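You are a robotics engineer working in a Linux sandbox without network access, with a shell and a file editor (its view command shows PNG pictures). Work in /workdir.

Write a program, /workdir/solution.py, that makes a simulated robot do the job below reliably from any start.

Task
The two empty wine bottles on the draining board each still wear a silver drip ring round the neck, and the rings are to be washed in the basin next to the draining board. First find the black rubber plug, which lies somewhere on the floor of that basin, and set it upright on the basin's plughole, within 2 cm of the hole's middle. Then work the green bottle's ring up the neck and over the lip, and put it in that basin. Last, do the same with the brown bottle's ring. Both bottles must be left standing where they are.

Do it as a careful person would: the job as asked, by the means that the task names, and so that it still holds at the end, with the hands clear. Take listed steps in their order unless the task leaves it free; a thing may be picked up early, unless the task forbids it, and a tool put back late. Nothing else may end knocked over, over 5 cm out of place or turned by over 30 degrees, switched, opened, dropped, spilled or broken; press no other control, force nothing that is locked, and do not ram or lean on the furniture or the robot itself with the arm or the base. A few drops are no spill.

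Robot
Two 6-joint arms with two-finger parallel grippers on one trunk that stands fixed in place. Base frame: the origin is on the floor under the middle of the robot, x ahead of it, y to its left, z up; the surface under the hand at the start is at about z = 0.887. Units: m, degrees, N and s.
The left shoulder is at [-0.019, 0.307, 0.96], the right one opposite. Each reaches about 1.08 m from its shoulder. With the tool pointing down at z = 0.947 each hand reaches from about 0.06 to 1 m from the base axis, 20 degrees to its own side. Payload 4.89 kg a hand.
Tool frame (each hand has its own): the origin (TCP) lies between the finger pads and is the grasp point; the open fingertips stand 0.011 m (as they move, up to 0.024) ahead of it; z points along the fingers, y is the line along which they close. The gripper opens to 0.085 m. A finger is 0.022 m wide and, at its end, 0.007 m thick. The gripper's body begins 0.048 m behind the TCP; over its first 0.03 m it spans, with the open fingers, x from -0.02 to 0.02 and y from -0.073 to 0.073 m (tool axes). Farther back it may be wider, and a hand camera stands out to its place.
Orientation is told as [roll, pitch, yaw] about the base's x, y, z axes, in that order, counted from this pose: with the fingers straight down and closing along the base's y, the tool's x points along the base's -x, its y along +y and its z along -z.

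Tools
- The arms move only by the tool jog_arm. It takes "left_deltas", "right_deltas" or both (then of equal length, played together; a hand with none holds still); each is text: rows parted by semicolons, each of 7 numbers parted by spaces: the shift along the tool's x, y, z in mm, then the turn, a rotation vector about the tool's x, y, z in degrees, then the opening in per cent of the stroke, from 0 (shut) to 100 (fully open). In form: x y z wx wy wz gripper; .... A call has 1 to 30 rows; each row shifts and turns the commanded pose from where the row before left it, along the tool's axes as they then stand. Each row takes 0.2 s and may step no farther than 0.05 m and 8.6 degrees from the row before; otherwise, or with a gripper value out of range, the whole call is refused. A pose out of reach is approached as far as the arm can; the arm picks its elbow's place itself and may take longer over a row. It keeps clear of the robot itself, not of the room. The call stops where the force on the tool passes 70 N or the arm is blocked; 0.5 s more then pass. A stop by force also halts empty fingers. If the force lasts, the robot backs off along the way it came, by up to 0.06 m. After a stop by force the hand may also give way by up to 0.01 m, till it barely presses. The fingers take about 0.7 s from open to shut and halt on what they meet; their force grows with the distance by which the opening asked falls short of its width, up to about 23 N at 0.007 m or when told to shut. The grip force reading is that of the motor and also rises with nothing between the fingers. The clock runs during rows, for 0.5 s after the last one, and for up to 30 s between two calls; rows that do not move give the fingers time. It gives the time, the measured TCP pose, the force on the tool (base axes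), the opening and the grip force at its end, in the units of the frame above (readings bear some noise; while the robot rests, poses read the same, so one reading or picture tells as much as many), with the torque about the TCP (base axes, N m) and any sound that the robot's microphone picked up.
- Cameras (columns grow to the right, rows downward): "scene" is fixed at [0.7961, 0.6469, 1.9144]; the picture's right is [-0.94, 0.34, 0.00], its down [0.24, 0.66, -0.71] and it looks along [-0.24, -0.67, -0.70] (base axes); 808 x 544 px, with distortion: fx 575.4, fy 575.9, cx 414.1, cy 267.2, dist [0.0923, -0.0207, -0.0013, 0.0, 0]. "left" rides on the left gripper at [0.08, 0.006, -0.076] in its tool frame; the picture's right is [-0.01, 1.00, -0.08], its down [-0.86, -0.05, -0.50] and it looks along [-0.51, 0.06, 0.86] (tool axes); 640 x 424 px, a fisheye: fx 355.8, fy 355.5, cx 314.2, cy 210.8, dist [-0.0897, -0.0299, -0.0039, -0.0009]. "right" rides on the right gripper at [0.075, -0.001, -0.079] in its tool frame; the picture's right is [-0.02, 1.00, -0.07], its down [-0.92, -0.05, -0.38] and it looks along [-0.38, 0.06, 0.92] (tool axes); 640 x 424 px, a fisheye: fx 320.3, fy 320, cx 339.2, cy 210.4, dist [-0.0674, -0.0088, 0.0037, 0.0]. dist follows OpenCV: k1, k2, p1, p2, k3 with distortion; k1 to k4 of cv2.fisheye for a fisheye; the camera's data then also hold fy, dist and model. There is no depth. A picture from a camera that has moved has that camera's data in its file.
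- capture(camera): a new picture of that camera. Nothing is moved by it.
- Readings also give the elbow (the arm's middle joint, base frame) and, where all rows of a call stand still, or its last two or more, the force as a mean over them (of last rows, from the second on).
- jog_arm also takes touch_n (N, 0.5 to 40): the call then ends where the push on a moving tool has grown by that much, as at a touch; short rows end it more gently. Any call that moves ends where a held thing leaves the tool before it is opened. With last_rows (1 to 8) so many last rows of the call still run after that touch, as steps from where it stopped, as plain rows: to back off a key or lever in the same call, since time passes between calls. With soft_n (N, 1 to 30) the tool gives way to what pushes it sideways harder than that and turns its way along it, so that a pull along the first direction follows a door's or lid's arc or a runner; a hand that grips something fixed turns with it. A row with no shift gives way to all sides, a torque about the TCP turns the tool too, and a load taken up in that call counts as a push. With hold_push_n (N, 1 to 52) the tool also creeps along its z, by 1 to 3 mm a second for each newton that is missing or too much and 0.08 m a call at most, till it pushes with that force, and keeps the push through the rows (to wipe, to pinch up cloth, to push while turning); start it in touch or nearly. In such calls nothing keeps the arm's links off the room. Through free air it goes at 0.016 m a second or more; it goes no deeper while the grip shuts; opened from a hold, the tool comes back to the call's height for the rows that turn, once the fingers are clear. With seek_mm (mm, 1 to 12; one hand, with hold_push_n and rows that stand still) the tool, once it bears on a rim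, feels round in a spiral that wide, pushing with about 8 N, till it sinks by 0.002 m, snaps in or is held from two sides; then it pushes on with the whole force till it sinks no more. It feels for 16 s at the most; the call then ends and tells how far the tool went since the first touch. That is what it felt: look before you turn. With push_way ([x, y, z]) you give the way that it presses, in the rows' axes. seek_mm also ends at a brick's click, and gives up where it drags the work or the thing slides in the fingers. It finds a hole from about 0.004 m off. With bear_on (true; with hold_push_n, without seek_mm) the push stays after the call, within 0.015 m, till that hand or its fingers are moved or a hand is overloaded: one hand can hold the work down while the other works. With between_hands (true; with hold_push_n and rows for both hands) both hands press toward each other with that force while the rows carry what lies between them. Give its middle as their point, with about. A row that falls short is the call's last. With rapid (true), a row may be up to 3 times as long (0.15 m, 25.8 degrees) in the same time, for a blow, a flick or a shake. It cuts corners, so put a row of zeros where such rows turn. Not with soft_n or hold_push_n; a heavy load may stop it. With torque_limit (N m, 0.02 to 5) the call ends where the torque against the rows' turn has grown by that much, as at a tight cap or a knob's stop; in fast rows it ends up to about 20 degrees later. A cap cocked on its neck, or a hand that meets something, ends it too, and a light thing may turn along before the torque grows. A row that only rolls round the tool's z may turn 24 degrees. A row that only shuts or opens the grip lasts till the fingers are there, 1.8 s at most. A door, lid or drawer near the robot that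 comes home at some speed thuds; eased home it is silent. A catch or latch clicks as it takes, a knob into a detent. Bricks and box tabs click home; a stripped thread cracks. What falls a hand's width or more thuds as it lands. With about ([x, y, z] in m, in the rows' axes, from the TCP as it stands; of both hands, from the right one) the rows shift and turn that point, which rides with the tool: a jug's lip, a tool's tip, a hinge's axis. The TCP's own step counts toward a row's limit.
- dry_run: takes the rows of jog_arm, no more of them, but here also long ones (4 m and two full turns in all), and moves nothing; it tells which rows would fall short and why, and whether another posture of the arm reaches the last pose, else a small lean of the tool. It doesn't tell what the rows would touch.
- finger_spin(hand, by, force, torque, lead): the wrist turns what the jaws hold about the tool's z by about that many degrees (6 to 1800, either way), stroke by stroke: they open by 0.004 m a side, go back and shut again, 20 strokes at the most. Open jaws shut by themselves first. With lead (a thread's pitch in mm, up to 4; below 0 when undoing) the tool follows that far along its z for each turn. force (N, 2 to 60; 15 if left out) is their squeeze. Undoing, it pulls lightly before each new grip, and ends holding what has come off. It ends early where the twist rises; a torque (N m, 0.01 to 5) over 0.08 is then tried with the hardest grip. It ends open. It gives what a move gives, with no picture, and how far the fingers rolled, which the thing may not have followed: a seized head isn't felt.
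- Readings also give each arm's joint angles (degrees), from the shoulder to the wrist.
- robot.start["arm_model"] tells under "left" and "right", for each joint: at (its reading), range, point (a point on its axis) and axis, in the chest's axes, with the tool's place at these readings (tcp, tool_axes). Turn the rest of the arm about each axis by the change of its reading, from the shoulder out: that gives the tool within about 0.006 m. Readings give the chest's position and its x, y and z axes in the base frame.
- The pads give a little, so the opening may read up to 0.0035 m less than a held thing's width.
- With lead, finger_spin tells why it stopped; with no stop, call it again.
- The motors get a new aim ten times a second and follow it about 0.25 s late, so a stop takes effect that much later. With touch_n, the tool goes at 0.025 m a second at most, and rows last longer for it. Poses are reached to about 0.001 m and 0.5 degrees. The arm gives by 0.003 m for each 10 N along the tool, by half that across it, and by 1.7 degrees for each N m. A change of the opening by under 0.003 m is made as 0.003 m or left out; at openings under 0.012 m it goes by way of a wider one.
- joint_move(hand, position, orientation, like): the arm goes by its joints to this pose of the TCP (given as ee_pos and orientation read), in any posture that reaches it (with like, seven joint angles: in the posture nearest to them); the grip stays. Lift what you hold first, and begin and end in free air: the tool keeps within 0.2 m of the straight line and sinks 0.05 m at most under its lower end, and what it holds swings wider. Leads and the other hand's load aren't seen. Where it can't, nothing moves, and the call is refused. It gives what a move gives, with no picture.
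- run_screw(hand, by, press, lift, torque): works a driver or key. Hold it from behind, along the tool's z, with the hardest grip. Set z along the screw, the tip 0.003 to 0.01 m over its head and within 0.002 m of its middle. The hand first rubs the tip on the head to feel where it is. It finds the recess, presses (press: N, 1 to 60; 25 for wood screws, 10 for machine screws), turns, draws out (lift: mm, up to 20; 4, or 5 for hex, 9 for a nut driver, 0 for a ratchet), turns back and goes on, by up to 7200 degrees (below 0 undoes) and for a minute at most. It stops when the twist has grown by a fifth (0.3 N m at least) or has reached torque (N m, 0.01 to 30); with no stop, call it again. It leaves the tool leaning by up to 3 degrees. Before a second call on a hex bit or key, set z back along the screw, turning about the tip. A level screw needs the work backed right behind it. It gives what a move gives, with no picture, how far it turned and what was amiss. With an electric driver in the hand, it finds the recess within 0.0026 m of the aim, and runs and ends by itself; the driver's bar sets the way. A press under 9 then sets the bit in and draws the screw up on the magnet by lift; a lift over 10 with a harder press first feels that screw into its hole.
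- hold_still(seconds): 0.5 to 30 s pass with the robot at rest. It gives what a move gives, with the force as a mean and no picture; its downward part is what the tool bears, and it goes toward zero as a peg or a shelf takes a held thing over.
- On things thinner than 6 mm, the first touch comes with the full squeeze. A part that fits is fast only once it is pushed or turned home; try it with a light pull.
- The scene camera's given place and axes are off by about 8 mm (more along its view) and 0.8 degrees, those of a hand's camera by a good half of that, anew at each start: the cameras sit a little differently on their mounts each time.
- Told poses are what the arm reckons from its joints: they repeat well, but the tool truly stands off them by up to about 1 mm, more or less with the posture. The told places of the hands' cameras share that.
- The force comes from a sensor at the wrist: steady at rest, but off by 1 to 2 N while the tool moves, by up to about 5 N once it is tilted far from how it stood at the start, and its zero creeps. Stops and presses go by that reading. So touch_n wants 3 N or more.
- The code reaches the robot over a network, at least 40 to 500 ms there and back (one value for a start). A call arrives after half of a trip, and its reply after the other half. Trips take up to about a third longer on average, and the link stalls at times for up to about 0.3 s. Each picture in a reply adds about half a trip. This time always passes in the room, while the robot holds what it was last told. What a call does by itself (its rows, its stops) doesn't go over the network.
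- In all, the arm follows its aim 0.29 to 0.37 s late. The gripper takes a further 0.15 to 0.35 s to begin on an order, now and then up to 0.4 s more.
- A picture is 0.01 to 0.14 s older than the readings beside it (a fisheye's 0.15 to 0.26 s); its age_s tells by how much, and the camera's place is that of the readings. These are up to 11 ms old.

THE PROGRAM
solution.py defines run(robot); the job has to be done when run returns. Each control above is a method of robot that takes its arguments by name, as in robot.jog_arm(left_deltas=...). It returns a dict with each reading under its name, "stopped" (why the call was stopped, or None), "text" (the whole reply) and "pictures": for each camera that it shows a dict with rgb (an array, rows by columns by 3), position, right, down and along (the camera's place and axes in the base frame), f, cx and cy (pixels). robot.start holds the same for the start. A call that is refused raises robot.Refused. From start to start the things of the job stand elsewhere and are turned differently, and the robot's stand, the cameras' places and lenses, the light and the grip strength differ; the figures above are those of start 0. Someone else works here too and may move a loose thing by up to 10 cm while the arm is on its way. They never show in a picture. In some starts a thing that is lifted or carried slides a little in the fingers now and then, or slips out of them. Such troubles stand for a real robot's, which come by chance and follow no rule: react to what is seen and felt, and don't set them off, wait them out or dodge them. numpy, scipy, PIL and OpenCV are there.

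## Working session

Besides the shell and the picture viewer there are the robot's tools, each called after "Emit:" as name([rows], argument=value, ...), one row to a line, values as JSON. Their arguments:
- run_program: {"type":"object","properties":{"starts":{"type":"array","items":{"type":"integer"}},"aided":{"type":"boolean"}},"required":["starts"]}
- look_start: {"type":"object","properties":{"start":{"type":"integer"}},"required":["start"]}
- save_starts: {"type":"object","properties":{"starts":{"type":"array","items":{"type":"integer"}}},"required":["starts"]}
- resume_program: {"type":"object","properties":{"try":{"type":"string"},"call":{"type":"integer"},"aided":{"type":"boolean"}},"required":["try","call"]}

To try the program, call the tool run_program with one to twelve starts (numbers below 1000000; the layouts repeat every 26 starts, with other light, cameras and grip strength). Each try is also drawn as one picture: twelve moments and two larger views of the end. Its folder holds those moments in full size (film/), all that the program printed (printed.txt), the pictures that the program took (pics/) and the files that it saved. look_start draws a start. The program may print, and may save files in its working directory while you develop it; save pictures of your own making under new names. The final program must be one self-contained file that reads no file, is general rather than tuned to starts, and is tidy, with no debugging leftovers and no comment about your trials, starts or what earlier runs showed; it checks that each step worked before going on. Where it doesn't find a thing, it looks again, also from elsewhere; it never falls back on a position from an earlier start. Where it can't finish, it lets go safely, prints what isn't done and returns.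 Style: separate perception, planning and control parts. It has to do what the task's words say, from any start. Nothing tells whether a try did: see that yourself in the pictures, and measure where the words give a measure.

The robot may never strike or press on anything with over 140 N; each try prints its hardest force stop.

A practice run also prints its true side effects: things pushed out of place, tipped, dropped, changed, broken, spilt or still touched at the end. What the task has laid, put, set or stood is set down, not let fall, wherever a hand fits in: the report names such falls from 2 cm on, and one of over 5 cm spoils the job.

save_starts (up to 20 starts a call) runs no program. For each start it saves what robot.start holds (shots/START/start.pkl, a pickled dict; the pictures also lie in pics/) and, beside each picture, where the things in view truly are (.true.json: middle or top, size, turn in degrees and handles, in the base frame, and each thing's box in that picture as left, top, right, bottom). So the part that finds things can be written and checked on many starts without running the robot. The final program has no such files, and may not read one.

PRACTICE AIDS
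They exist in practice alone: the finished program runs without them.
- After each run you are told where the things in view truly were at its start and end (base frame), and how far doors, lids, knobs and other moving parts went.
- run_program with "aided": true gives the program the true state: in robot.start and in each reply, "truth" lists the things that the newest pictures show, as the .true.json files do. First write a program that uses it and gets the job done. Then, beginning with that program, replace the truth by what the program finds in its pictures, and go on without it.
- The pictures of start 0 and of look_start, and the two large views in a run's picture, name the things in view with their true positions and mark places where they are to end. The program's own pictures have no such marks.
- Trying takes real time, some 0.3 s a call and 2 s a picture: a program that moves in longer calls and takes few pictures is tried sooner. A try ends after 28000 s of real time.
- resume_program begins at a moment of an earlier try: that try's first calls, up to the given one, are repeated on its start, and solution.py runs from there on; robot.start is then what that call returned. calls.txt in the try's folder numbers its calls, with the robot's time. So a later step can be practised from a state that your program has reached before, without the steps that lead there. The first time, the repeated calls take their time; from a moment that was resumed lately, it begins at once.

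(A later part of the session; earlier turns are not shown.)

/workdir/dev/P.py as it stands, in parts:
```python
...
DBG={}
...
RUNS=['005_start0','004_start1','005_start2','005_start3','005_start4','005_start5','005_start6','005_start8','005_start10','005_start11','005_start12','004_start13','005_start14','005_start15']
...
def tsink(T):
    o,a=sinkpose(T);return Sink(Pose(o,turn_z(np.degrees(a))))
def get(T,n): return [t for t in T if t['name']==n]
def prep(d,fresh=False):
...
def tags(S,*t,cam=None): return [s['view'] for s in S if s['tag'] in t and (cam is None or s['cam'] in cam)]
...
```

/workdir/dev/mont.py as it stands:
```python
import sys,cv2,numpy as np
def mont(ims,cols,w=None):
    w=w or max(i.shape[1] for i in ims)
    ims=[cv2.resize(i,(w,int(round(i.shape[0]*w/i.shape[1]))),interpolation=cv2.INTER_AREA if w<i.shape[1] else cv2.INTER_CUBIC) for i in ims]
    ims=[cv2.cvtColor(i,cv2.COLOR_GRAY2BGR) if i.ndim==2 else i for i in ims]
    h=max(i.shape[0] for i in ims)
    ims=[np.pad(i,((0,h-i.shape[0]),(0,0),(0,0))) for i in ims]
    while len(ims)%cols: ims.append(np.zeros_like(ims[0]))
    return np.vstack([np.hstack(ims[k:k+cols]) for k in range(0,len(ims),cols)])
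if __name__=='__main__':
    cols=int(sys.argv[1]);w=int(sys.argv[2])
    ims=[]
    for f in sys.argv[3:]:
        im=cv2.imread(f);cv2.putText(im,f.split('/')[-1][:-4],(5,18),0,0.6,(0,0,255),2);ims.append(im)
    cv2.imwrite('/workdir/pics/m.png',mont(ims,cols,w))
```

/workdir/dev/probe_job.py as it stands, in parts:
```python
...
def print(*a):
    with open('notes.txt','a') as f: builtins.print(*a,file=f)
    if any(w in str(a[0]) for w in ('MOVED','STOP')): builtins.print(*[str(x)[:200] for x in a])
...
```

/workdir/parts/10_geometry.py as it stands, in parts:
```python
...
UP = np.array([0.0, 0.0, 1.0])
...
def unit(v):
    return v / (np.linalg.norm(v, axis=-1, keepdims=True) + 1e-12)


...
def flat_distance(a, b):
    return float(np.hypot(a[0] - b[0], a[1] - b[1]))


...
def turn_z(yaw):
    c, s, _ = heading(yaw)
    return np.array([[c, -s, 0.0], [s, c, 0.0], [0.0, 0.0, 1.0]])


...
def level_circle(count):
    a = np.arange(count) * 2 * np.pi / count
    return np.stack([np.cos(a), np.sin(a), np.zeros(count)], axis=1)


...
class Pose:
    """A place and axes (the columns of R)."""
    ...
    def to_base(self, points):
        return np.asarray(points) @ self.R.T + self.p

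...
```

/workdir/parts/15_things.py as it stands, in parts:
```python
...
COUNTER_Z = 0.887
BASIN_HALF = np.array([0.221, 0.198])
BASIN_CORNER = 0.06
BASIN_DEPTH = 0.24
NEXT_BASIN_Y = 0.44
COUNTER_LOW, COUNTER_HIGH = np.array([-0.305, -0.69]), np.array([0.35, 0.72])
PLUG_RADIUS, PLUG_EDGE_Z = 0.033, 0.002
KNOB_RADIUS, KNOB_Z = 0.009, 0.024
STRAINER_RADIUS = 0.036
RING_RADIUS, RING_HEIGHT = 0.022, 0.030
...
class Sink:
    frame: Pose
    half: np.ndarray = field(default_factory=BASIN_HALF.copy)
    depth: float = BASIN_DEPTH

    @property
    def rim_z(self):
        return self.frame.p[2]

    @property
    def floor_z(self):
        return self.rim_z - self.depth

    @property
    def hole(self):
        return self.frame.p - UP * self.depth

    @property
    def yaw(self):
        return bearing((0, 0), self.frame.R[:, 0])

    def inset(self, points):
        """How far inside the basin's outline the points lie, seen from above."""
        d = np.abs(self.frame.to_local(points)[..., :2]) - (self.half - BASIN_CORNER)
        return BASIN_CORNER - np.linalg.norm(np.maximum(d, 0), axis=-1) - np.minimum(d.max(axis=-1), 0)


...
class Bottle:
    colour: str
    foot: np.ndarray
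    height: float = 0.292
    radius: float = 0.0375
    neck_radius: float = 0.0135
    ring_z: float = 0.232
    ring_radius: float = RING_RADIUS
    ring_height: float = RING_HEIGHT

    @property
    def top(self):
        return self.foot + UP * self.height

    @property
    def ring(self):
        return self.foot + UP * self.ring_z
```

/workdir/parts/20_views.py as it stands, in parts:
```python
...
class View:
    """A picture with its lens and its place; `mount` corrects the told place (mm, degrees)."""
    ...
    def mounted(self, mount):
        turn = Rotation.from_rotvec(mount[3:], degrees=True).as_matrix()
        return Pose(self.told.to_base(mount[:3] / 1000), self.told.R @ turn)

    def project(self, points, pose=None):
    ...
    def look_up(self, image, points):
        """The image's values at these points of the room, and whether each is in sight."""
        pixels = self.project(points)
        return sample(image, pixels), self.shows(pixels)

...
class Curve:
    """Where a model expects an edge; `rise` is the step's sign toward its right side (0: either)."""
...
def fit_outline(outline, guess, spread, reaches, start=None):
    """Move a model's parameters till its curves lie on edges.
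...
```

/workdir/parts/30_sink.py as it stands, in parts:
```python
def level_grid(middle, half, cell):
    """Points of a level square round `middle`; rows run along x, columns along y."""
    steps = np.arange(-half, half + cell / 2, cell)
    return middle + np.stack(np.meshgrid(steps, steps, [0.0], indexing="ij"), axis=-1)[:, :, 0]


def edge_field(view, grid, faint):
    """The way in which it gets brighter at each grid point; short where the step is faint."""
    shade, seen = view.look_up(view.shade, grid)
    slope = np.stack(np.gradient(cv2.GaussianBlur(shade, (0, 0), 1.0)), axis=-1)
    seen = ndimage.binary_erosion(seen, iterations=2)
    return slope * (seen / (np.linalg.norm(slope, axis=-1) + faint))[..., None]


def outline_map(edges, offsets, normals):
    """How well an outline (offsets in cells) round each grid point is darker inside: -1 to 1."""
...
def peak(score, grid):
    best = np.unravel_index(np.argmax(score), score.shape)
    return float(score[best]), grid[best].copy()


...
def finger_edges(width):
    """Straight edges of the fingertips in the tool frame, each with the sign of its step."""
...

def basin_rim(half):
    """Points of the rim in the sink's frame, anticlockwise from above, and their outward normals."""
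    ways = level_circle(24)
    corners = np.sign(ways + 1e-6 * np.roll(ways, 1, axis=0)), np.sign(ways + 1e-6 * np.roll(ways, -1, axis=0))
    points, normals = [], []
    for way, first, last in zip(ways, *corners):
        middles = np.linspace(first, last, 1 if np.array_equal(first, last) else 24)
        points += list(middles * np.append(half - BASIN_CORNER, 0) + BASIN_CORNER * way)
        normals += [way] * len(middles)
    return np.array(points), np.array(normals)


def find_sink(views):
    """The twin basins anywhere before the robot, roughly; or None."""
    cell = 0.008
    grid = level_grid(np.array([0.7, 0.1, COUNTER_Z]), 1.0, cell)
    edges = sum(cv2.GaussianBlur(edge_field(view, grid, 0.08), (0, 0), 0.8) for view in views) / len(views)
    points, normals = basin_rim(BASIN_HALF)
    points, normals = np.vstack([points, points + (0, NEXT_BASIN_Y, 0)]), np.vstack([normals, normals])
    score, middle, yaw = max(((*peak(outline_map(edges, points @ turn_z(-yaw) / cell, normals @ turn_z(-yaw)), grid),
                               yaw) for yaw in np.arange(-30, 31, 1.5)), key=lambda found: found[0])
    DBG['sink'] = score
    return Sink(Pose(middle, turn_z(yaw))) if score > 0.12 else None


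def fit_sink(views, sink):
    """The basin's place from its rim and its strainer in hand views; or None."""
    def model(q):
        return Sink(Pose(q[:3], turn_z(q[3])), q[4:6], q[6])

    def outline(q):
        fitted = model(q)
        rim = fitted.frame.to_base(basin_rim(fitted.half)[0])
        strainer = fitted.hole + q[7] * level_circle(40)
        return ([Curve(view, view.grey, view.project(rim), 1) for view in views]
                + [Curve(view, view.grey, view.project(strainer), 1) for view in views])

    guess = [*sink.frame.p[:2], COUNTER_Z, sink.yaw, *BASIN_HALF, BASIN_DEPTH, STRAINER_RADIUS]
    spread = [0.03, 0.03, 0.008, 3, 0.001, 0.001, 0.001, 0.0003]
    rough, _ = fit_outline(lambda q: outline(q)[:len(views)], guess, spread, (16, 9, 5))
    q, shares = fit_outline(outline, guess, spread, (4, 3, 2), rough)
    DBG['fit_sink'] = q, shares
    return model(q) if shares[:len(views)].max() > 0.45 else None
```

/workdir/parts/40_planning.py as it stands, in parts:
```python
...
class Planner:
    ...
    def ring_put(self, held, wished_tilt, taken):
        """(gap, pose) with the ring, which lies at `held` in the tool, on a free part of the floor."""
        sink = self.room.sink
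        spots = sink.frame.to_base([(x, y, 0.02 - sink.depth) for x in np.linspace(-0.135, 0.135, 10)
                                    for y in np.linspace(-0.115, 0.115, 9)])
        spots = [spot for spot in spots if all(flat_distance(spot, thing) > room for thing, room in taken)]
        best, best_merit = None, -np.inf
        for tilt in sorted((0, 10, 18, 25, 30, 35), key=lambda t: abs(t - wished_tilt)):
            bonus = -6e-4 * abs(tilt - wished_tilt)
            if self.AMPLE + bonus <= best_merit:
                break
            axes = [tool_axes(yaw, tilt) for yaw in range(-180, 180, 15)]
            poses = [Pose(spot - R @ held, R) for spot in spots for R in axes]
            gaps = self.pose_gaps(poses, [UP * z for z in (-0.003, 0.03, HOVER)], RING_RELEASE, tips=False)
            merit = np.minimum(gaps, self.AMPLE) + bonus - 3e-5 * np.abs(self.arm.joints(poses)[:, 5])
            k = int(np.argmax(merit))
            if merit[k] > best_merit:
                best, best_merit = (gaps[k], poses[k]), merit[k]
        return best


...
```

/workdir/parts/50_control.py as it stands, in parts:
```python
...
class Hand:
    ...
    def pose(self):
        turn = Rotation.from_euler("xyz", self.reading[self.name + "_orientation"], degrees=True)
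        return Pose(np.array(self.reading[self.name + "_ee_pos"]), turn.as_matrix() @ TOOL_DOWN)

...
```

View /workdir/pics/m.png

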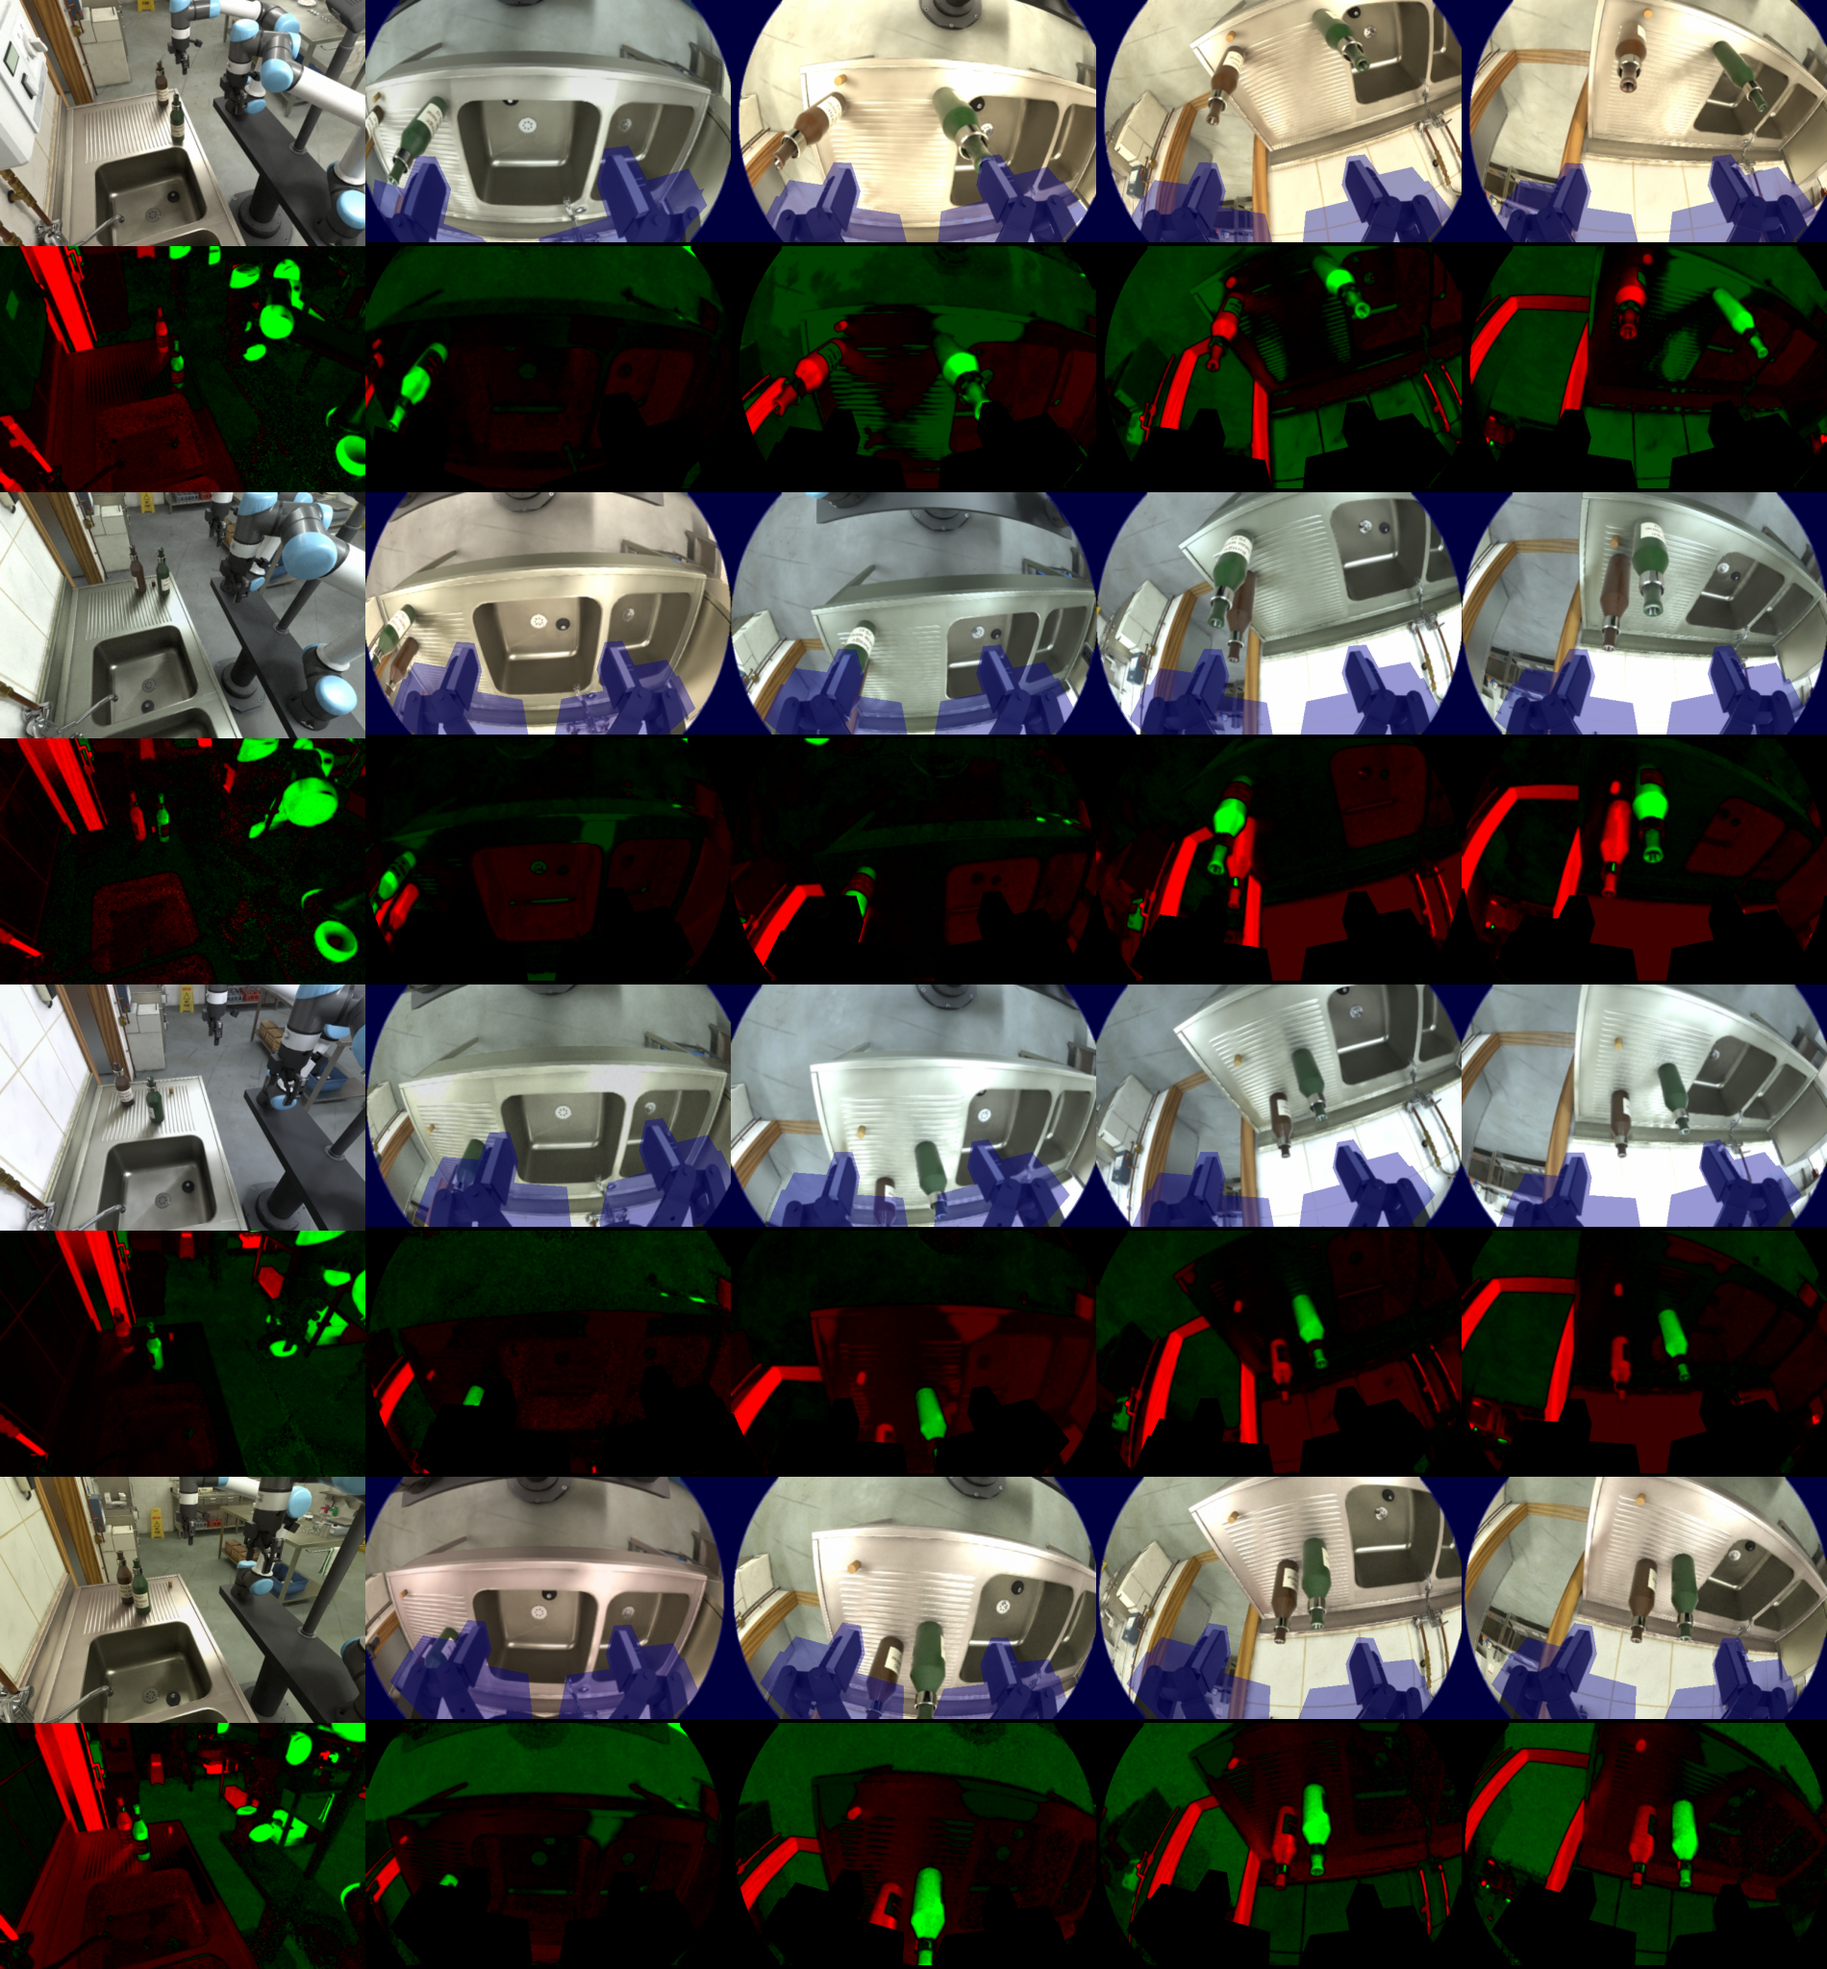

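```bash
cd /workdir && cat > parts/32_plug.py <<'EOF'
def circle_map(views, grid, radius):
    ways, cell = level_circle(64), grid[1, 0, 0] - grid[0, 0, 0]
    return np.mean([outline_map(edge_field(view, grid, 15 * cell), ways * radius / cell, ways) for view in views], 0)


def fit_hole(view, sink):
    """The middle of the strainer in a close view; or None."""
    def outline(q):
        return [Curve(view, view.grey, view.project(np.append(q[:2], sink.floor_z) + q[2] * level_circle(48)), 1)]

    grid = level_grid(sink.hole, 0.055, 0.001)
    near = np.linalg.norm(grid - sink.hole, axis=-1) < 0.009
    _, middle = peak(circle_map([view], grid, STRAINER_RADIUS) * near, grid)
    q, shares = fit_outline(outline, [*middle[:2], STRAINER_RADIUS], [0.003, 0.003, 0.0005], (3, 2))
    DBG['hole'] = q, shares
    return np.append(q[:2], sink.floor_z) if shares[0] > 0.5 else None


def find_plug(views, sink):
    """The middle of the plug's foot: a dark disc with a bright knob, on the floor or the strainer; or None."""
    def foot(xy):
        return np.append(xy, sink.floor_z + (STRAINER_Z if flat_distance(xy, sink.hole) < 0.03 else 0))

    def outline(q):
        disc = np.append(q[:2], z + PLUG_EDGE_Z) + q[2] * level_circle(48)
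        knob = np.append(q[:2], z + KNOB_Z) + q[3] * level_circle(40)
        return [Curve(view, view.grey, view.project(points), rise)
                for view in views for points, rise in ((disc, 1), (knob, -1))]

    grid = level_grid(sink.hole, 0.22, 0.001)
    raised = np.linalg.norm(grid - sink.hole, axis=-1) < 0.03
    score = np.zeros(raised.shape)
    for part, lift in ((~raised & (sink.inset(grid) > 0.03), 0.0), (raised, STRAINER_Z)):
        disc = ndimage.maximum_filter(circle_map(views, grid + UP * (lift + PLUG_EDGE_Z), PLUG_RADIUS), 3)
        knob = -circle_map(views, grid + UP * (lift + KNOB_Z), KNOB_RADIUS)
        score[part] = np.sqrt(np.maximum(disc, 0) * np.maximum(knob, 0))[part]
    best, middle = peak(score, grid)
    DBG['plug'] = best, score[np.linalg.norm(grid - middle, axis=-1) > 0.015].max()
    if best < 0.35:
        return None
    z = foot(middle[:2])[2]
    q, sh = fit_outline(outline, [*middle[:2], PLUG_RADIUS, KNOB_RADIUS], [0.002, 0.002, 0.0005, 0.0005], (3, 2))
    DBG['plugfit'] = q, sh
    return np.append(q[:2], z)


EOF
cat > parts/34_bottles.py <<'EOF'
# ---- the bottles and the rings on them

def tint(view, colour):
    """How much greener, or redder, than the picture as a whole each pixel is."""
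    red, green, blue = np.moveaxis(np.log(cv2.GaussianBlur(view.rgb, (0, 0), 0.8) + 12), -1, 0)
    usual = (view.visible > 0) & (view.rgb.max(axis=2) < 245) & (view.grey > 30)
    greener, bluer = (d - np.median(d[usual]) for d in (green - red, blue - green))
    return greener - 3 * np.maximum(bluer, 0) if colour == "green" else -greener


def glass_likeness(view, colour):
    darker = np.median(view.shade[view.visible > 0]) - view.shade
    return np.clip(tint(view, colour) / 0.1 - 0.3, 0, 1) * np.clip(0.4 + 1.5 * darker, 0.15, 1)


def find_bottle(views, sink, colour):
    """The bottle of this colour anywhere on the draining board, roughly; or None."""
    feet = sink.frame.to_base(list(product(np.arange(COUNTER_LOW[0] + 0.03, COUNTER_HIGH[0] - 0.03, 0.008),
                                           np.arange(COUNTER_LOW[1] + 0.03, -BASIN_HALF[1], 0.008), [0.0])))
    models = [Bottle(colour, np.zeros(3), height) for height in (0.27, 0.29, 0.31)]
    levels = np.array([0.02, 0.1, 0.3, 0.5, 0.56, 0.62, 0.68, 0.9, 0.96])
    score, weight = np.zeros((len(models), len(feet))), np.full((len(models), len(feet)), 4.0)
    for view in views:
        glass, across = glass_likeness(view, colour), unit(np.cross(UP, feet - view.pose.p))
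        for k, model in enumerate(models):
            r = model.radius_at(levels * model.height)
            aside = np.stack([-r - 0.012, -0.55 * r, 0.55 * r, r + 0.012], axis=1)[..., None]
            axis = feet[:, None] + np.outer(levels * model.height, UP)
            like, seen = view.look_up(glass, axis[:, :, None] + aside * across[:, None, None])
            seen = seen[..., 1:3].all(axis=-1)
            score[k] += (like @ [-0.3, 0.5, 0.5, -0.3] * seen).sum(axis=1)
            weight[k] += seen.sum(axis=1)
    k, spot = np.unravel_index(np.argmax(score / weight), score.shape)
    DBG['bottle'] = (score / weight)[k, spot], (score / weight)[:, np.linalg.norm(feet - feet[spot], axis=1) > 0.09].max()
    return replace(models[k], foot=feet[spot]) if (score / weight)[k, spot] > 0.15 else None


def round_axis(view, foot, z, radius, angle):
    """Points round an upright axis, with the angle (radians) counted from the camera's side."""
    front = unit((view.pose.p - foot) * (1, 1, 0))
    z, radius, angle = (np.asarray(a, float)[..., None] for a in (z, radius, angle))
    return foot + z * UP + radius * (np.cos(angle) * front + np.sin(angle) * np.cross(UP, front))


def flanks(view, foot, z, radius):
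    """The two outlines of a cone round an upright axis; each has the cone on its right side."""
    slope = (radius[-1] - radius[0]) / (z[-1] - z[0])
    cosine = (radius + slope * (view.pose.p[2] - foot[2] - z)) / flat_distance(view.pose.p, foot)
    angle = np.arccos(np.clip(cosine, -0.95, 0.95))
    return (view.project(round_axis(view, foot, z, radius, -angle)),
            view.project(round_axis(view, foot, z, radius, angle))[::-1])


def fit_bottle(views, bottle, reaches=(10, 6, 4, 2)):
    """The bottle's place and size from its outline, and the share of that outline that was seen."""
    glass = [4 * tint(view, bottle.colour) - view.grey / 100 for view in views]

    def model(q):
        return replace(bottle, foot=np.append(q[:2], bottle.foot[2]), height=q[2], radius=q[3], neck_radius=q[4],
                       ring_z=bottle.ring_z * q[2] / bottle.height)

    def outline(q):
        b, curves = model(q), []
        for view, image in zip(views, glass):
            lines = [view.project(round_axis(view, b.foot, b.height, b.lip_radius, np.linspace(-0.9, 0.9, 10)))]
            for low, high, count in ((0.3, 0.55, 8), (0.59, 0.71, 12), (0.87, 0.96, 16)):
                z = np.linspace(low, high, count) * b.height
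                lines += flanks(view, b.foot, z, b.radius_at(z))
            curves += [Curve(view, image, line, 1) for line in lines]
        return curves

    q, shares = fit_outline(outline, [*bottle.foot[:2], bottle.height, bottle.radius, bottle.neck_radius],
                            [0.012, 0.012, 0.012, 0.0015, 0.0005], reaches)
    DBG['shares'] = shares.reshape(len(views), -1)
    return model(q), float(shares.mean())


def find_ring_on(views, bottle):
    """The bottle with its ring's height, told by the two edges that cross the neck; or None if it is bare."""
    step = 0.0005
    z = np.arange(0.68 * bottle.height, 0.99 * bottle.height, step)
    crossing = []
    for view in views:
        points = round_axis(view, bottle.foot, z[:, None], RING_RADIUS, np.linspace(-0.45, 0.45, 15))
        colour, seen = view.look_up(np.log(view.rgb + 12), points)
        slope = np.linalg.norm(ndimage.gaussian_filter1d(colour, 1.5, axis=0, order=1), axis=-1)
        crossing.append((seen * slope / (slope + 0.08)).mean(axis=1))
    crossing = np.mean(crossing, axis=0)
    score, low, high = max((min(crossing[k], crossing[k + n]) + 0.2 * max(crossing[k], crossing[k + n]), z[k], z[k + n])
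                           for n in range(int(0.025 / step), int(0.035 / step)) for k in range(len(z) - n))
    DBG['ring'] = score, high - low
    return replace(bottle, ring_z=(low + high) / 2) if score > 0.0 else None


EOF
python - <<'EOF'
s=open('/workdir/parts/15_things.py').read()
s=s.replace('''    ring_z: float = 0.232
    ring_radius: float = RING_RADIUS
    ring_height: float = RING_HEIGHT
''','''    ring_z: float = 0.232

    def radius_at(self, z):
        return np.interp(z / self.height, (0.57, 0.775), (self.radius, self.neck_radius))

    @property
    def lip_radius(self):
        return 1.13 * self.neck_radius
''').replace("STRAINER_RADIUS = 0.036","STRAINER_RADIUS, STRAINER_Z = 0.0372, 0.007").replace("KNOB_RADIUS, KNOB_Z = 0.009","KNOB_RADIUS, KNOB_Z = 0.0097")
open('/workdir/parts/15_things.py','w').write(s)
EOF
cat > dev/t_plug.py <<'EOF'
from P import *
for d in RUNS:
    S,M=prep(d);ts=tsink(S[0]['truth']);t=time.time()
    sink=fit_sink(tags(S,'start','basin','floor',cam=('left',)),find_sink(tags(S,'start')))
    h=fit_hole(tags(S,'floor')[0],sink);out=[None if h is None else 1000*(h-ts.hole)]
    for tg in ('basin','floor','hover','plugged','final'):
        s=[s for s in S if s['tag']==tg][0];p=find_plug([s['view']],sink);tp=get(s['truth'],'sink plug')[0]
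        out+=['|',tg[0],'%d/%d'%tuple(100*np.array(DBG['plug'])),None if p is None else 1000*(p[:2]-tp['centre'][:2])]
        if tg=='hover': out+=[1000*DBG['plugfit'][0][2:]]
    print(d[9:],*out,round(time.time()-t,1))
EOF
cat > dev/t_bot.py <<'EOF'
from P import *
for d in RUNS:
    S,M=prep(d);ts=tsink(S[0]['truth']);t=time.time()
    sink=fit_sink(tags(S,'start','basin','floor',cam=('left',)),find_sink(tags(S,'start')))
    B=sorted(get(S[0]['truth'],'empty wine bottle'),key=lambda t:-t['centre'][1]);rz=get(S[0]['truth'],'napkin ring')[0]['centre'][2]
    for k,col in enumerate(('green','brown')):
        tb=B[k];e=lambda b:1000*(b.top-[*tb['centre'][:2],tb['foot_top_z'][1]])
        b=find_bottle(tags(S,'start','board'),sink,col);out=['%d/%d'%tuple(100*np.array(DBG['bottle'])),e(b).round()]
        b,sh=fit_bottle(tags(S,'board'),b);out+=[e(b),int(100*sh)];find_ring_on(tags(S,'board'),b);r0=DBG['ring'][0];
        V=tags(S,'side%d'%k,'front%d'%k)
        b,sh=fit_bottle(V,b);out+=[e(b),int(100*sh),round(1000*(b.radius-tb['size'][0]/2),1),round(b.neck_radius*2/tb['size'][0],3)]
        b=find_ring_on(V,b);out+=['ring',round(1000*(b.ring[2]-rz),1),int(100*DBG['ring'][0]),int(100*r0)]
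        if tags(S,'board2'): find_ring_on(tags(S,'board2'),b);out+=[int(100*DBG['ring'][0])]
        print(d[9:],col[0],*out,round(time.time()-t,1))
EOF
cd dev; python t_plug.py & python t_bot.py > /tmp/b.txt; wait; cat /tmp/b.txt
```

```text
0 [-0.2  1.5 -3.2] | b 92/32 [-1.5  0.6] | f 94/54 [-1.2  0.1] | h 95/27 [-0.8 -1. ] [33.4  9. ] | p 47/43 [-160.9 -144.4] | f 56/45 [0.2 1.9] 1.9
1 [-0.6  1.1 -2.1] | b 93/33 [-0.2  3. ] | f 86/29 [0.1 2.1] | h 89/33 [0.7 0.2] [33.6  9.1] | p 35/33 [158.9 183.9] | f 54/53 [ 1.1 -1.3] 1.8
2 [ 0.5  0.9 -0.8] | b 90/34 [2.5 1.5] | f 93/43 [0.7 0.2] | h 94/33 [1.2 0.7] [33.3  9. ] | p 57/37 [0.5 0.5] | f 71/48 [-0.7  0.9] 1.8
3 [-1.4 -1.2 -0.1] | b 91/28 [ 0.7 -3.3] | f 92/28 [-1.6 -1.8] | h 92/36 [-0.5 -0.8] [33.3  9. ] | p 36/32 [185.2 149.4] | f 56/55 [109.4 -17. ] 1.8
4 [ 0.7  0.1 -1.9] | b 89/34 [2.6 0.5] | f 82/39 [0.9 0.9] | h 88/30 [0.1 0. ] [33.4  9.2] | p 52/37 [ 0.9 -0.4] | f 76/46 [-0.9 -1.8] 1.9
5 [-0.3  1.2 -3.5] | b 92/28 [0.7 1.5] | f 94/26 [1.2 2.5] | h 84/31 [0.6 0.2] [33.6  9.2] | p 52/38 [-0. -1.] | f 48/45 [ 73.3 -92.7] 1.8
6 [-1.7 -1.8 -3.1] | b 90/29 [ 1.  -1.9] | f 91/32 [ 0.4 -0.2] | h 92/39 [-0.4 -1.8] [33.6  9.2] | p 39/35 [-165.3 -147.5] | f 64/51 [-3.9 -1.7] 1.8
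8 [-1.5  0.2 -2.8] | b 92/28 [ 1.3 -1.2] | f 93/30 [-1.6 -0.3] | h 91/25 [-0.2 -0.9] [33.6  9.6] | p 42/36 [-14.8  21.6] | f 66/53 [-0.9 -0.5] 1.7
10 [-0.7  0.4 -3.6] | b 90/24 [ 1.5 -2. ] | f 92/37 [-1.3 -0.4] | h 94/27 [ 0.5 -1.2] [33.4  9.6] | p 37/37 [-142.2 -165.3] | f 64/51 [0.3 1.3] 1.7
11 [ 1.7  0.8 -3.6] | b 89/36 [ 4.2 -0.8] | f 88/33 [1.8 2.3] | h 89/35 [0.  0.4] [33.6  9.4] | p 36/34 [-0.6  0.8] | f 81/49 [ 1.8 -2.5] 1.7
12 [-1.2 -0.4 -5.1] | b 89/38 [-1. -1.] | f 94/41 [-1.3 -1.4] | h 94/27 [ 0.9 -0.2] [33.7  9.3] | p 45/39 [-22.   12.6] | f 76/48 [ 1.9 -0.7] 1.8
13 [-0.4  1.5 -2. ] | b 91/36 [-0.3  0.6] | f 93/37 [-1.5  0.3] | h 91/36 [ 0.  -0.6] [33.4  9.2] | p 57/45 [-16.8  17. ] | f 67/50 [ 2.1 -3. ] 1.7
14 [-1.2  0.3 -0.7] | b 92/29 [ 2.3 -1.2] | f 91/31 [-0.4 -0.8] | h 91/24 [ 0.1 -0.9] [33.2  9.1] | p 44/42 [-16.5  17.4] | f 74/43 [-1.5 -0.2] 1.8
15 [-1.1 -0.  -2.6] | b 92/37 [ 0.4 -0.4] | f 92/39 [0.9 1. ] | h 88/32 [-0.2  0.5] [33.7  9. ] | p 69/28 [0.1 0.4] | f 67/51 [0.1 0.4] 1.7
0 g 63/12 [ -6.  -5. -22.] [ -3.1   1.6 -14.3] 35 [-0.6  0.1 -1. ] 65 -0.4 0.352 ring 0.5 72 52 12 1.9
0 b 55/43 [  7.  -4. -22.] [ 1.6 -1.  -1.5] 60 [ 0.2  0.5 -1. ] 66 -0.9 0.339 ring 0.2 72 54 9 3.1
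1 g 72/17 [-6. -4.  4.] [ 1.9 -0.7 -2.8] 69 [ 1.8 -0.1 -1. ] 70 -0.5 0.349 ring -1.2 72 46 1.5
1 b 70/28 [  4.  -0. -16.] [ 1.1 -2.9 -5.1] 91 [ 3.7  0.4 -0.8] 93 -0.7 0.357 ring -1.3 70 37 2.4
2 g 74/21 [-19.  -3.  -2.] [ 0.7  1.9 -3.5] 70 [-0.6  0.1 -2.4] 72 -0.8 0.338 ring -1.4 84 54 10 1.7
2 b 59/34 [-25.  -8.  -2.] [-1.4  0.9 -3. ] 86 [-0.4 -0.8 -2.6] 86 -1.1 0.348 ring -1.3 77 45 19 2.6
3 g 55/15 [  2.  -6. -13.] [ 3.2 -0.6 -0.7] 62 [ 0.2 -0.7 -0.3] 77 -1.2 0.344 ring 0.3 70 61 16 1.7
3 b 61/37 [  5.   0. -13.] [ 1.3 -1.4 -0.4] 72 [-0.1 -0.4 -0.6] 69 -1.2 0.347 ring 0.3 69 56 13 2.6
4 g 55/17 [ 2. -6. -5.] [ 0.8 -2.1 -0.4] 52 [-0.4 -0.4 -1.6] 66 -1.3 0.346 ring 0.9 71 58 7 1.7
4 b 78/37 [ 3. -1. -5.] [ 3.4 -1.6 -2.6] 79 [ 0.7 -0.2 -1.4] 78 -1.2 0.349 ring 0.3 80 50 9 2.6
5 g 62/15 [-14.  -5.  -3.] [ 1.7  0.3 -3.9] 76 [-0.4 -0.2 -1. ] 69 -0.8 0.359 ring -0.4 76 50 12 1.6
5 b 57/39 [-15.  -5.  -3.] [ 2.2  1.  -5.6] 79 [ 1.   2.  -0.8] 56 -0.9 0.35 ring -0.7 82 46 18 2.5
6 g 70/20 [-8.  2. -2.] [ 1.8 -0.4 -5.7] 82 [-0.7 -0.6 -3.1] 58 -1.3 0.335 ring -1.6 75 54 62 1.5
6 b 64/34 [-1. -5. -2.] [ 0.5 -1.4 -5.8] 85 [-0.8 -0.2 -2.8] 75 -1.1 0.347 ring -1.4 82 49 22 2.4
8 g 77/22 [-9. -0. -0.] [ 5.5  0.3 -6.8] 81 [-0.3  0.3 -1.3] 63 -0.5 0.341 ring 0.4 68 59 8 1.6
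8 b 59/40 [-13.  -4.  -0.] [ 3.5 -2.1 -7.3] 89 [-0.5  0.3 -1.9] 68 -1.6 0.35 ring 0.8 68 42 14 2.5
10 g 69/24 [ -2.  -1. -27.] [0.7 1.6 0.2] 75 [-0.1  1.2 -1.1] 78 -0.9 0.345 ring 0.1 74 45 9 1.7
10 b 63/38 [ 13.   6. -27.] [ 1.7  1.3 -0.8] 75 [ 0.7  1.1 -1.7] 72 -1.3 0.343 ring -0.8 76 35 20 2.7
11 g 83/19 [  5.  -4. -17.] [ 1.5 -1.4  0.3] 65 [ 0.2 -0.5 -1.7] 72 -0.1 0.348 ring 0.8 76 44 11 1.6
11 b 66/31 [ 3. -0.  3.] [-0.8 -2.   1.4] 70 [-0.3 -0.6 -2. ] 77 -0.8 0.352 ring 0.8 80 40 14 2.6
12 g 78/27 [-9. -0. -5.] [ 2.4 -0.4 -0.8] 81 [ 1.   0.4 -1. ] 68 -0.8 0.351 ring 0.3 67 46 11 1.5
12 b 67/44 [-18.  -3.  -5.] [ 7.3 -2.3  6.7] 53 [-0.3 -0.5  1.8] 56 -1.4 0.344 ring 0.5 76 13 13 2.5
13 g 82/23 [-9. -4. -4.] [ 4.  -0.9 -5. ] 75 [ 3.3 -1.1 -1.3] 69 -1.2 0.36 ring -0.3 81 61 1.4
13 b 68/44 [-5. -5. -4.] [ 2.5 -2.6 -4. ] 86 [ 1.4 -1.1 -1.3] 82 -0.7 0.352 ring 0.5 81 56 2.2
14 g 80/20 [  6.  -7. -14.] [ 1.  -0.1 -1.4] 66 [-0.5 -0.1 -0.8] 57 -0.7 0.356 ring 0.8 62 53 10 1.6
14 b 71/26 [ 11.  -7. -14.] [ 2.5  0.4 -6.7] 73 [-0.8  0.1 -2.2] 83 -1.4 0.345 ring 0.1 71 34 9 2.6
15 g 75/27 [  8.   3. -30.] [ 0.8  0.2 -3.1] 77 [ 0.1  0.5 -1.7] 81 -1.1 0.356 ring -1.0 77 57 8 1.6
15 b 72/30 [  1.  -2. -30.] [ 2.  -0.1 -4.1] 90 [ 1.  -0.3 -2.1] 86 -1.1 0.353 ring -1.4 75 45 13 2.5
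```

```bash
cd /workdir && python - <<'EOF'
s=open('parts/32_plug.py').read()
s=s[:s.index("def find_plug")]+'''def find_plug(view, sink):
    """The middle of the plug's foot: a bright knob on a dark disc, on the floor or the strainer; or None."""
    grid = level_grid(sink.hole, 0.22, 0.001)
    raised = np.linalg.norm(grid - sink.hole, axis=-1) < PLUG_RADIUS
    knob = -np.where(raised, *(circle_map(view, grid + UP * (z + KNOB_Z), KNOB_RADIUS) for z in (STRAINER_Z, 0)))
    likely = (knob == ndimage.maximum_filter(knob, 9)) & (knob > 0.2) & (sink.inset(grid) > PLUG_RADIUS)
    feet = grid[likely] + np.outer(raised[likely], UP * STRAINER_Z)
    if not len(feet):
        return None
    shade, seen = view.look_up(view.shade, feet[:, None, None] + UP * 2 * PLUG_EDGE_Z
                               + np.multiply.outer((0.02, 0.028, 0.046), level_circle(24)))
    darker = np.clip((shade[:, 2] - shade[:, :2].max(axis=1)) / 0.2, -1, 1)
    score = knob[likely] * np.mean(darker * seen.all(axis=1), axis=1)
    foot = feet[np.argmax(score)]
    DBG['plug'] = score.max(), np.append(0, score[np.linalg.norm(feet - foot, axis=-1) > 0.015]).max()
    if score.max() < 0.3:
        return None

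    def outline(xy):
        parts = [(KNOB_Z, KNOB_RADIUS, -1)] + ([] if foot[2] > sink.floor_z else [(PLUG_EDGE_Z, PLUG_RADIUS, 1)])
        return [Curve(view, view.grey, view.project(np.append(xy, foot[2] + z) + radius * level_circle(40)), rise)
                for z, radius, rise in parts]

    return np.append(fit_outline(outline, foot[:2], [0.002, 0.002], (4, 2))[0], foot[2])


'''
s=s.replace("def circle_map(views, grid, radius):","def circle_map(view, grid, radius):").replace("np.mean([outline_map(edge_field(view, grid, 15 * cell), ways * radius / cell, ways) for view in views], 0)","outline_map(edge_field(view, grid, 15 * cell), ways * radius / cell, ways)").replace("circle_map([view]","circle_map(view")
s=s.replace("np.append(q[:2], sink.floor_z) + q[2]","np.append(q[:2], sink.floor_z + 0.002) + q[2]")
open('parts/32_plug.py','w').write(s)
s=open('parts/15_things.py').read()
s=s.replace("BASIN_DEPTH = 0.24\n","BASIN_DEPTH = 0.2405\n").replace("0.033, 0.002","0.0334, 0.002").replace("0.0097","0.0093").replace("[0.221, 0.198]","[0.2204, 0.198]")
s=s.replace('''    half: np.ndarray = field(default_factory=BASIN_HALF.copy)
    depth: float = BASIN_DEPTH
''','').replace("self.depth","BASIN_DEPTH").replace("self.half","BASIN_HALF")
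open('parts/15_things.py','w').write(s)
s=open('parts/40_planning.py').read().replace("sink.depth","BASIN_DEPTH");open('parts/40_planning.py','w').write(s)
s=open('parts/30_sink.py').read()
s=s[:s.index("def fit_sink")]+'''def fit_sink(views, sink):
    """The basin's place from its rim and its strainer in hand views; or None."""
    rim, strainer = basin_rim()[0] - 0.0015 * UP, STRAINER_RADIUS * level_circle(40) + (0.002 - BASIN_DEPTH) * UP

    def outline(q, parts=(rim, strainer)):
        return [Curve(view, view.grey, view.project(Pose(q[:3], turn_z(q[3])).to_base(points)), 1)
                for points in parts for view in views]

    guess, spread = [*sink.frame.p[:2], COUNTER_Z, sink.yaw], [0.03, 0.03, 0.01, 3]
    rough, _ = fit_outline(lambda q: outline(q, [rim]), guess, spread, (16, 9, 5))
    q, shares = fit_outline(outline, guess, spread, (5, 4), rough)
    return Sink(Pose(q[:3], turn_z(q[3]))) if shares[:len(views)].max() > 0.35 else None


'''
s=s.replace("def basin_rim(half)","def basin_rim()").replace("np.append(half - BASIN","np.append(BASIN_HALF - BASIN").replace("basin_rim(BASIN_HALF)","basin_rim()")
open('parts/30_sink.py','w').write(s)
EOF
cat > dev/t_sink.py <<'EOF'
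from P import *
E=[]
def joint(S,M,sel,sink):
    rim, strainer = basin_rim()[0] - 0.0015 * UP, STRAINER_RADIUS * level_circle(40) + (0.002 - BASIN_DEPTH) * UP
    ix={'left':slice(4,10),'right':slice(10,16)}
    def outline(q):
        F=Pose(q[:3],turn_z(q[3]));C=[]
        for s in sel:
            v=s['view'];P=v.mounted(q[ix[s['cam']]])
            C+=[Curve(v,v.grey,v.project(F.to_base(p),P),1) for p in (rim,strainer)]
        for s in S[1:3]:
            v=s['raw'];P=v.mounted(q[ix[s['cam']]])
            C+=[Curve(v,v.grey,v.project(s['tool'].to_base(p),P),r) for p,r in finger_edges(s['width'])]
        return C
    for s in S[1:3]: s['raw']=View(s['pic'])
    g=np.r_[sink.frame.p,sink.yaw,np.zeros(12)];st=np.r_[g[:4],M['left'][0],M['right'][0]]
    q,_=fit_outline(outline,g,[.01,.01,.01,2]+[3,3,8,.3,.3,.3]*2,(4,3,2),st)
    return Sink(Pose(q[:3],turn_z(q[3])))
for d in RUNS:
    S,M=prep(d);ts=tsink(S[0]['truth'])
    s0=find_sink(tags(S,'start'));e=lambda s:np.append(1000*(s.frame.p-ts.frame.p),s.yaw-ts.yaw)
    a=fit_sink(tags(S,'start','basin','floor',cam=('left',)),s0)
    b=fit_sink(tags(S,'start','basin','floor','board',cam=('left','right')),s0)
    c=fit_sink(tags(S,'basin','floor'),s0)
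    j=joint(S,M,[s for s in S if s['cam']!='scene' and s['tag'] in('start','basin','floor','board')],b)
    E.append([e(x) for x in (a,b,c,j)])
E=np.array(E);print(E.mean(0));print(E.std(0));print(abs(E).max(0))
EOF
cd dev; sed -i "s/find_plug(\[s\['view'\]\],sink)/find_plug(s['view'],sink)/; /plugfit/d" t_plug.py; python t_plug.py & python t_sink.py > /tmp/b.txt; wait; cat /tmp/b.txt
```

```text
0 [-0.9  1.6  0.3] | b 91/7 [-0.9  0.8] | f 94/48 [-0.2  0.2] | h 87/16 [-1.5 -0.7] | p 82/23 [-0.2  0.3] | f 91/27 [-0.5  1.2] 1.0
1 [-1.   1.2 -0.4] | b 93/7 [-0.1  2.8] | f 79/12 [0.1 1.7] | h 68/12 [0.4 0.5] | p 59/18 [ 0.4 -0.1] | f 91/20 [ 1.  -1.8] 0.9
2 [0.3 1.  1.1] | b 87/9 [2.9 1.7] | f 76/47 [1.1 0.4] | h 87/13 [0.7 0.9] | p 82/17 [-0.1  0.9] | f 92/23 [-1.   0.7] 1.1
3 [-2.4 -0.5  3.1] | b 91/10 [ 0.2 -3.2] | f 92/5 [-1.2 -1.3] | h 75/13 [-1.  -0.5] | p 66/11 [-0.4 -0.5] | f 90/41 [ 1.1 -0.8] 1.1
4 [0.2 0.2 0.5] | b 88/5 [ 2.4 -0.2] | f 80/39 [0.2 0.5] | h 41/12 [0.1 0.2] | p 59/18 [ 0.7 -0.2] | f 92/23 [-1.2 -2.1] 1.1
5 [-1.   1.4 -0.2] | b 91/12 [-0.1  1.2] | f 95/16 [0.1 2.1] | h 68/10 [0.7 0.7] | p 68/27 [ 0.2 -0.5] | f 91/29 [ 0.  -1.5] 1.0
6 [-2.6 -1.3  0.6] | b 89/12 [ 0.2 -2.7] | f 90/40 [-0.7 -0.8] | h 72/33 [-0.8 -1. ] | p 75/16 [-2.1  0.5] | f 87/37 [-4.9 -1.2] 1.0
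8 [-2.7  1.3  1.4] | b 92/4 [ 1.5 -0.7] | f 95/10 [-0.7  0.8] | h 78/9 [-0.6 -0.3] | p 75/14 [-0.2  0.4] | f 89/30 [-1.6 -1. ] 1.1
10 [-1.5  0.9 -0.4] | b 89/6 [ 2.2 -1.3] | f 94/19 [-0.7 -0.1] | h 81/9 [ 0.1 -0.7] | p 72/12 [ 0.2 -0.5] | f 77/34 [-0.6  0.4] 1.1
11 [1.5 0.8 0.7] | b 86/15 [ 3.9 -1.4] | f 87/25 [2.2 1.3] | h 69/11 [-0.5  0.8] | p 77/11 [-1.2  1.6] | f 91/36 [-0.6 -1. ] 1.1
12 [-1.3 -0.3 -2.5] | b 87/10 [-0.5 -0.6] | f 94/39 [-0.9 -1. ] | h 85/12 [0.4 0. ] | p 78/25 [-0.2 -0.7] | f 92/29 [ 1.5 -0.9] 1.1
13 [-0.5  1.8 -0.2] | b 91/18 [-0.   0.5] | f 95/17 [-1.2  0.1] | h 75/20 [-0.2 -0.3] | p 70/38 [ 0.2 -0.9] | f 92/26 [ 1.7 -2.9] 1.1
14 [-1.5  0.7  0.9] | b 92/9 [ 2.5 -1.5] | f 92/14 [-0.3 -1. ] | h 59/8 [-0.1 -0.7] | p 66/21 [-0.1  0.2] | f 90/25 [-1.5 -0.1] 1.0
15 [-1.6  0.2  0.2] | b 91/16 [ 0.  -0.8] | f 93/38 [-0.1  0.4] | h 45/20 [-0.   0.9] | p 50/9 [0.5 0.3] | f 91/22 [-0.3 -0. ] 1.0
[[-0.9  0.4  0.4  0. ]
 [-1.2  0.1 -0.7 -0. ]
 [-0.7  0.2  0.1  0. ]
 [-0.6 -0.6  0.4 -0.1]]
[[1.3 1.1 1.2 0.3]
 [1.4 1.1 1.2 0.3]
 [1.3 1.1 1.2 0.3]
 [1.3 1.2 1.1 0.3]]
[[2.6 2.  3.1 0.4]
 [3.6 2.1 2.8 0.7]
 [2.5 1.7 2.9 0.5]
 [3.3 4.6 2.8 0.4]]
```

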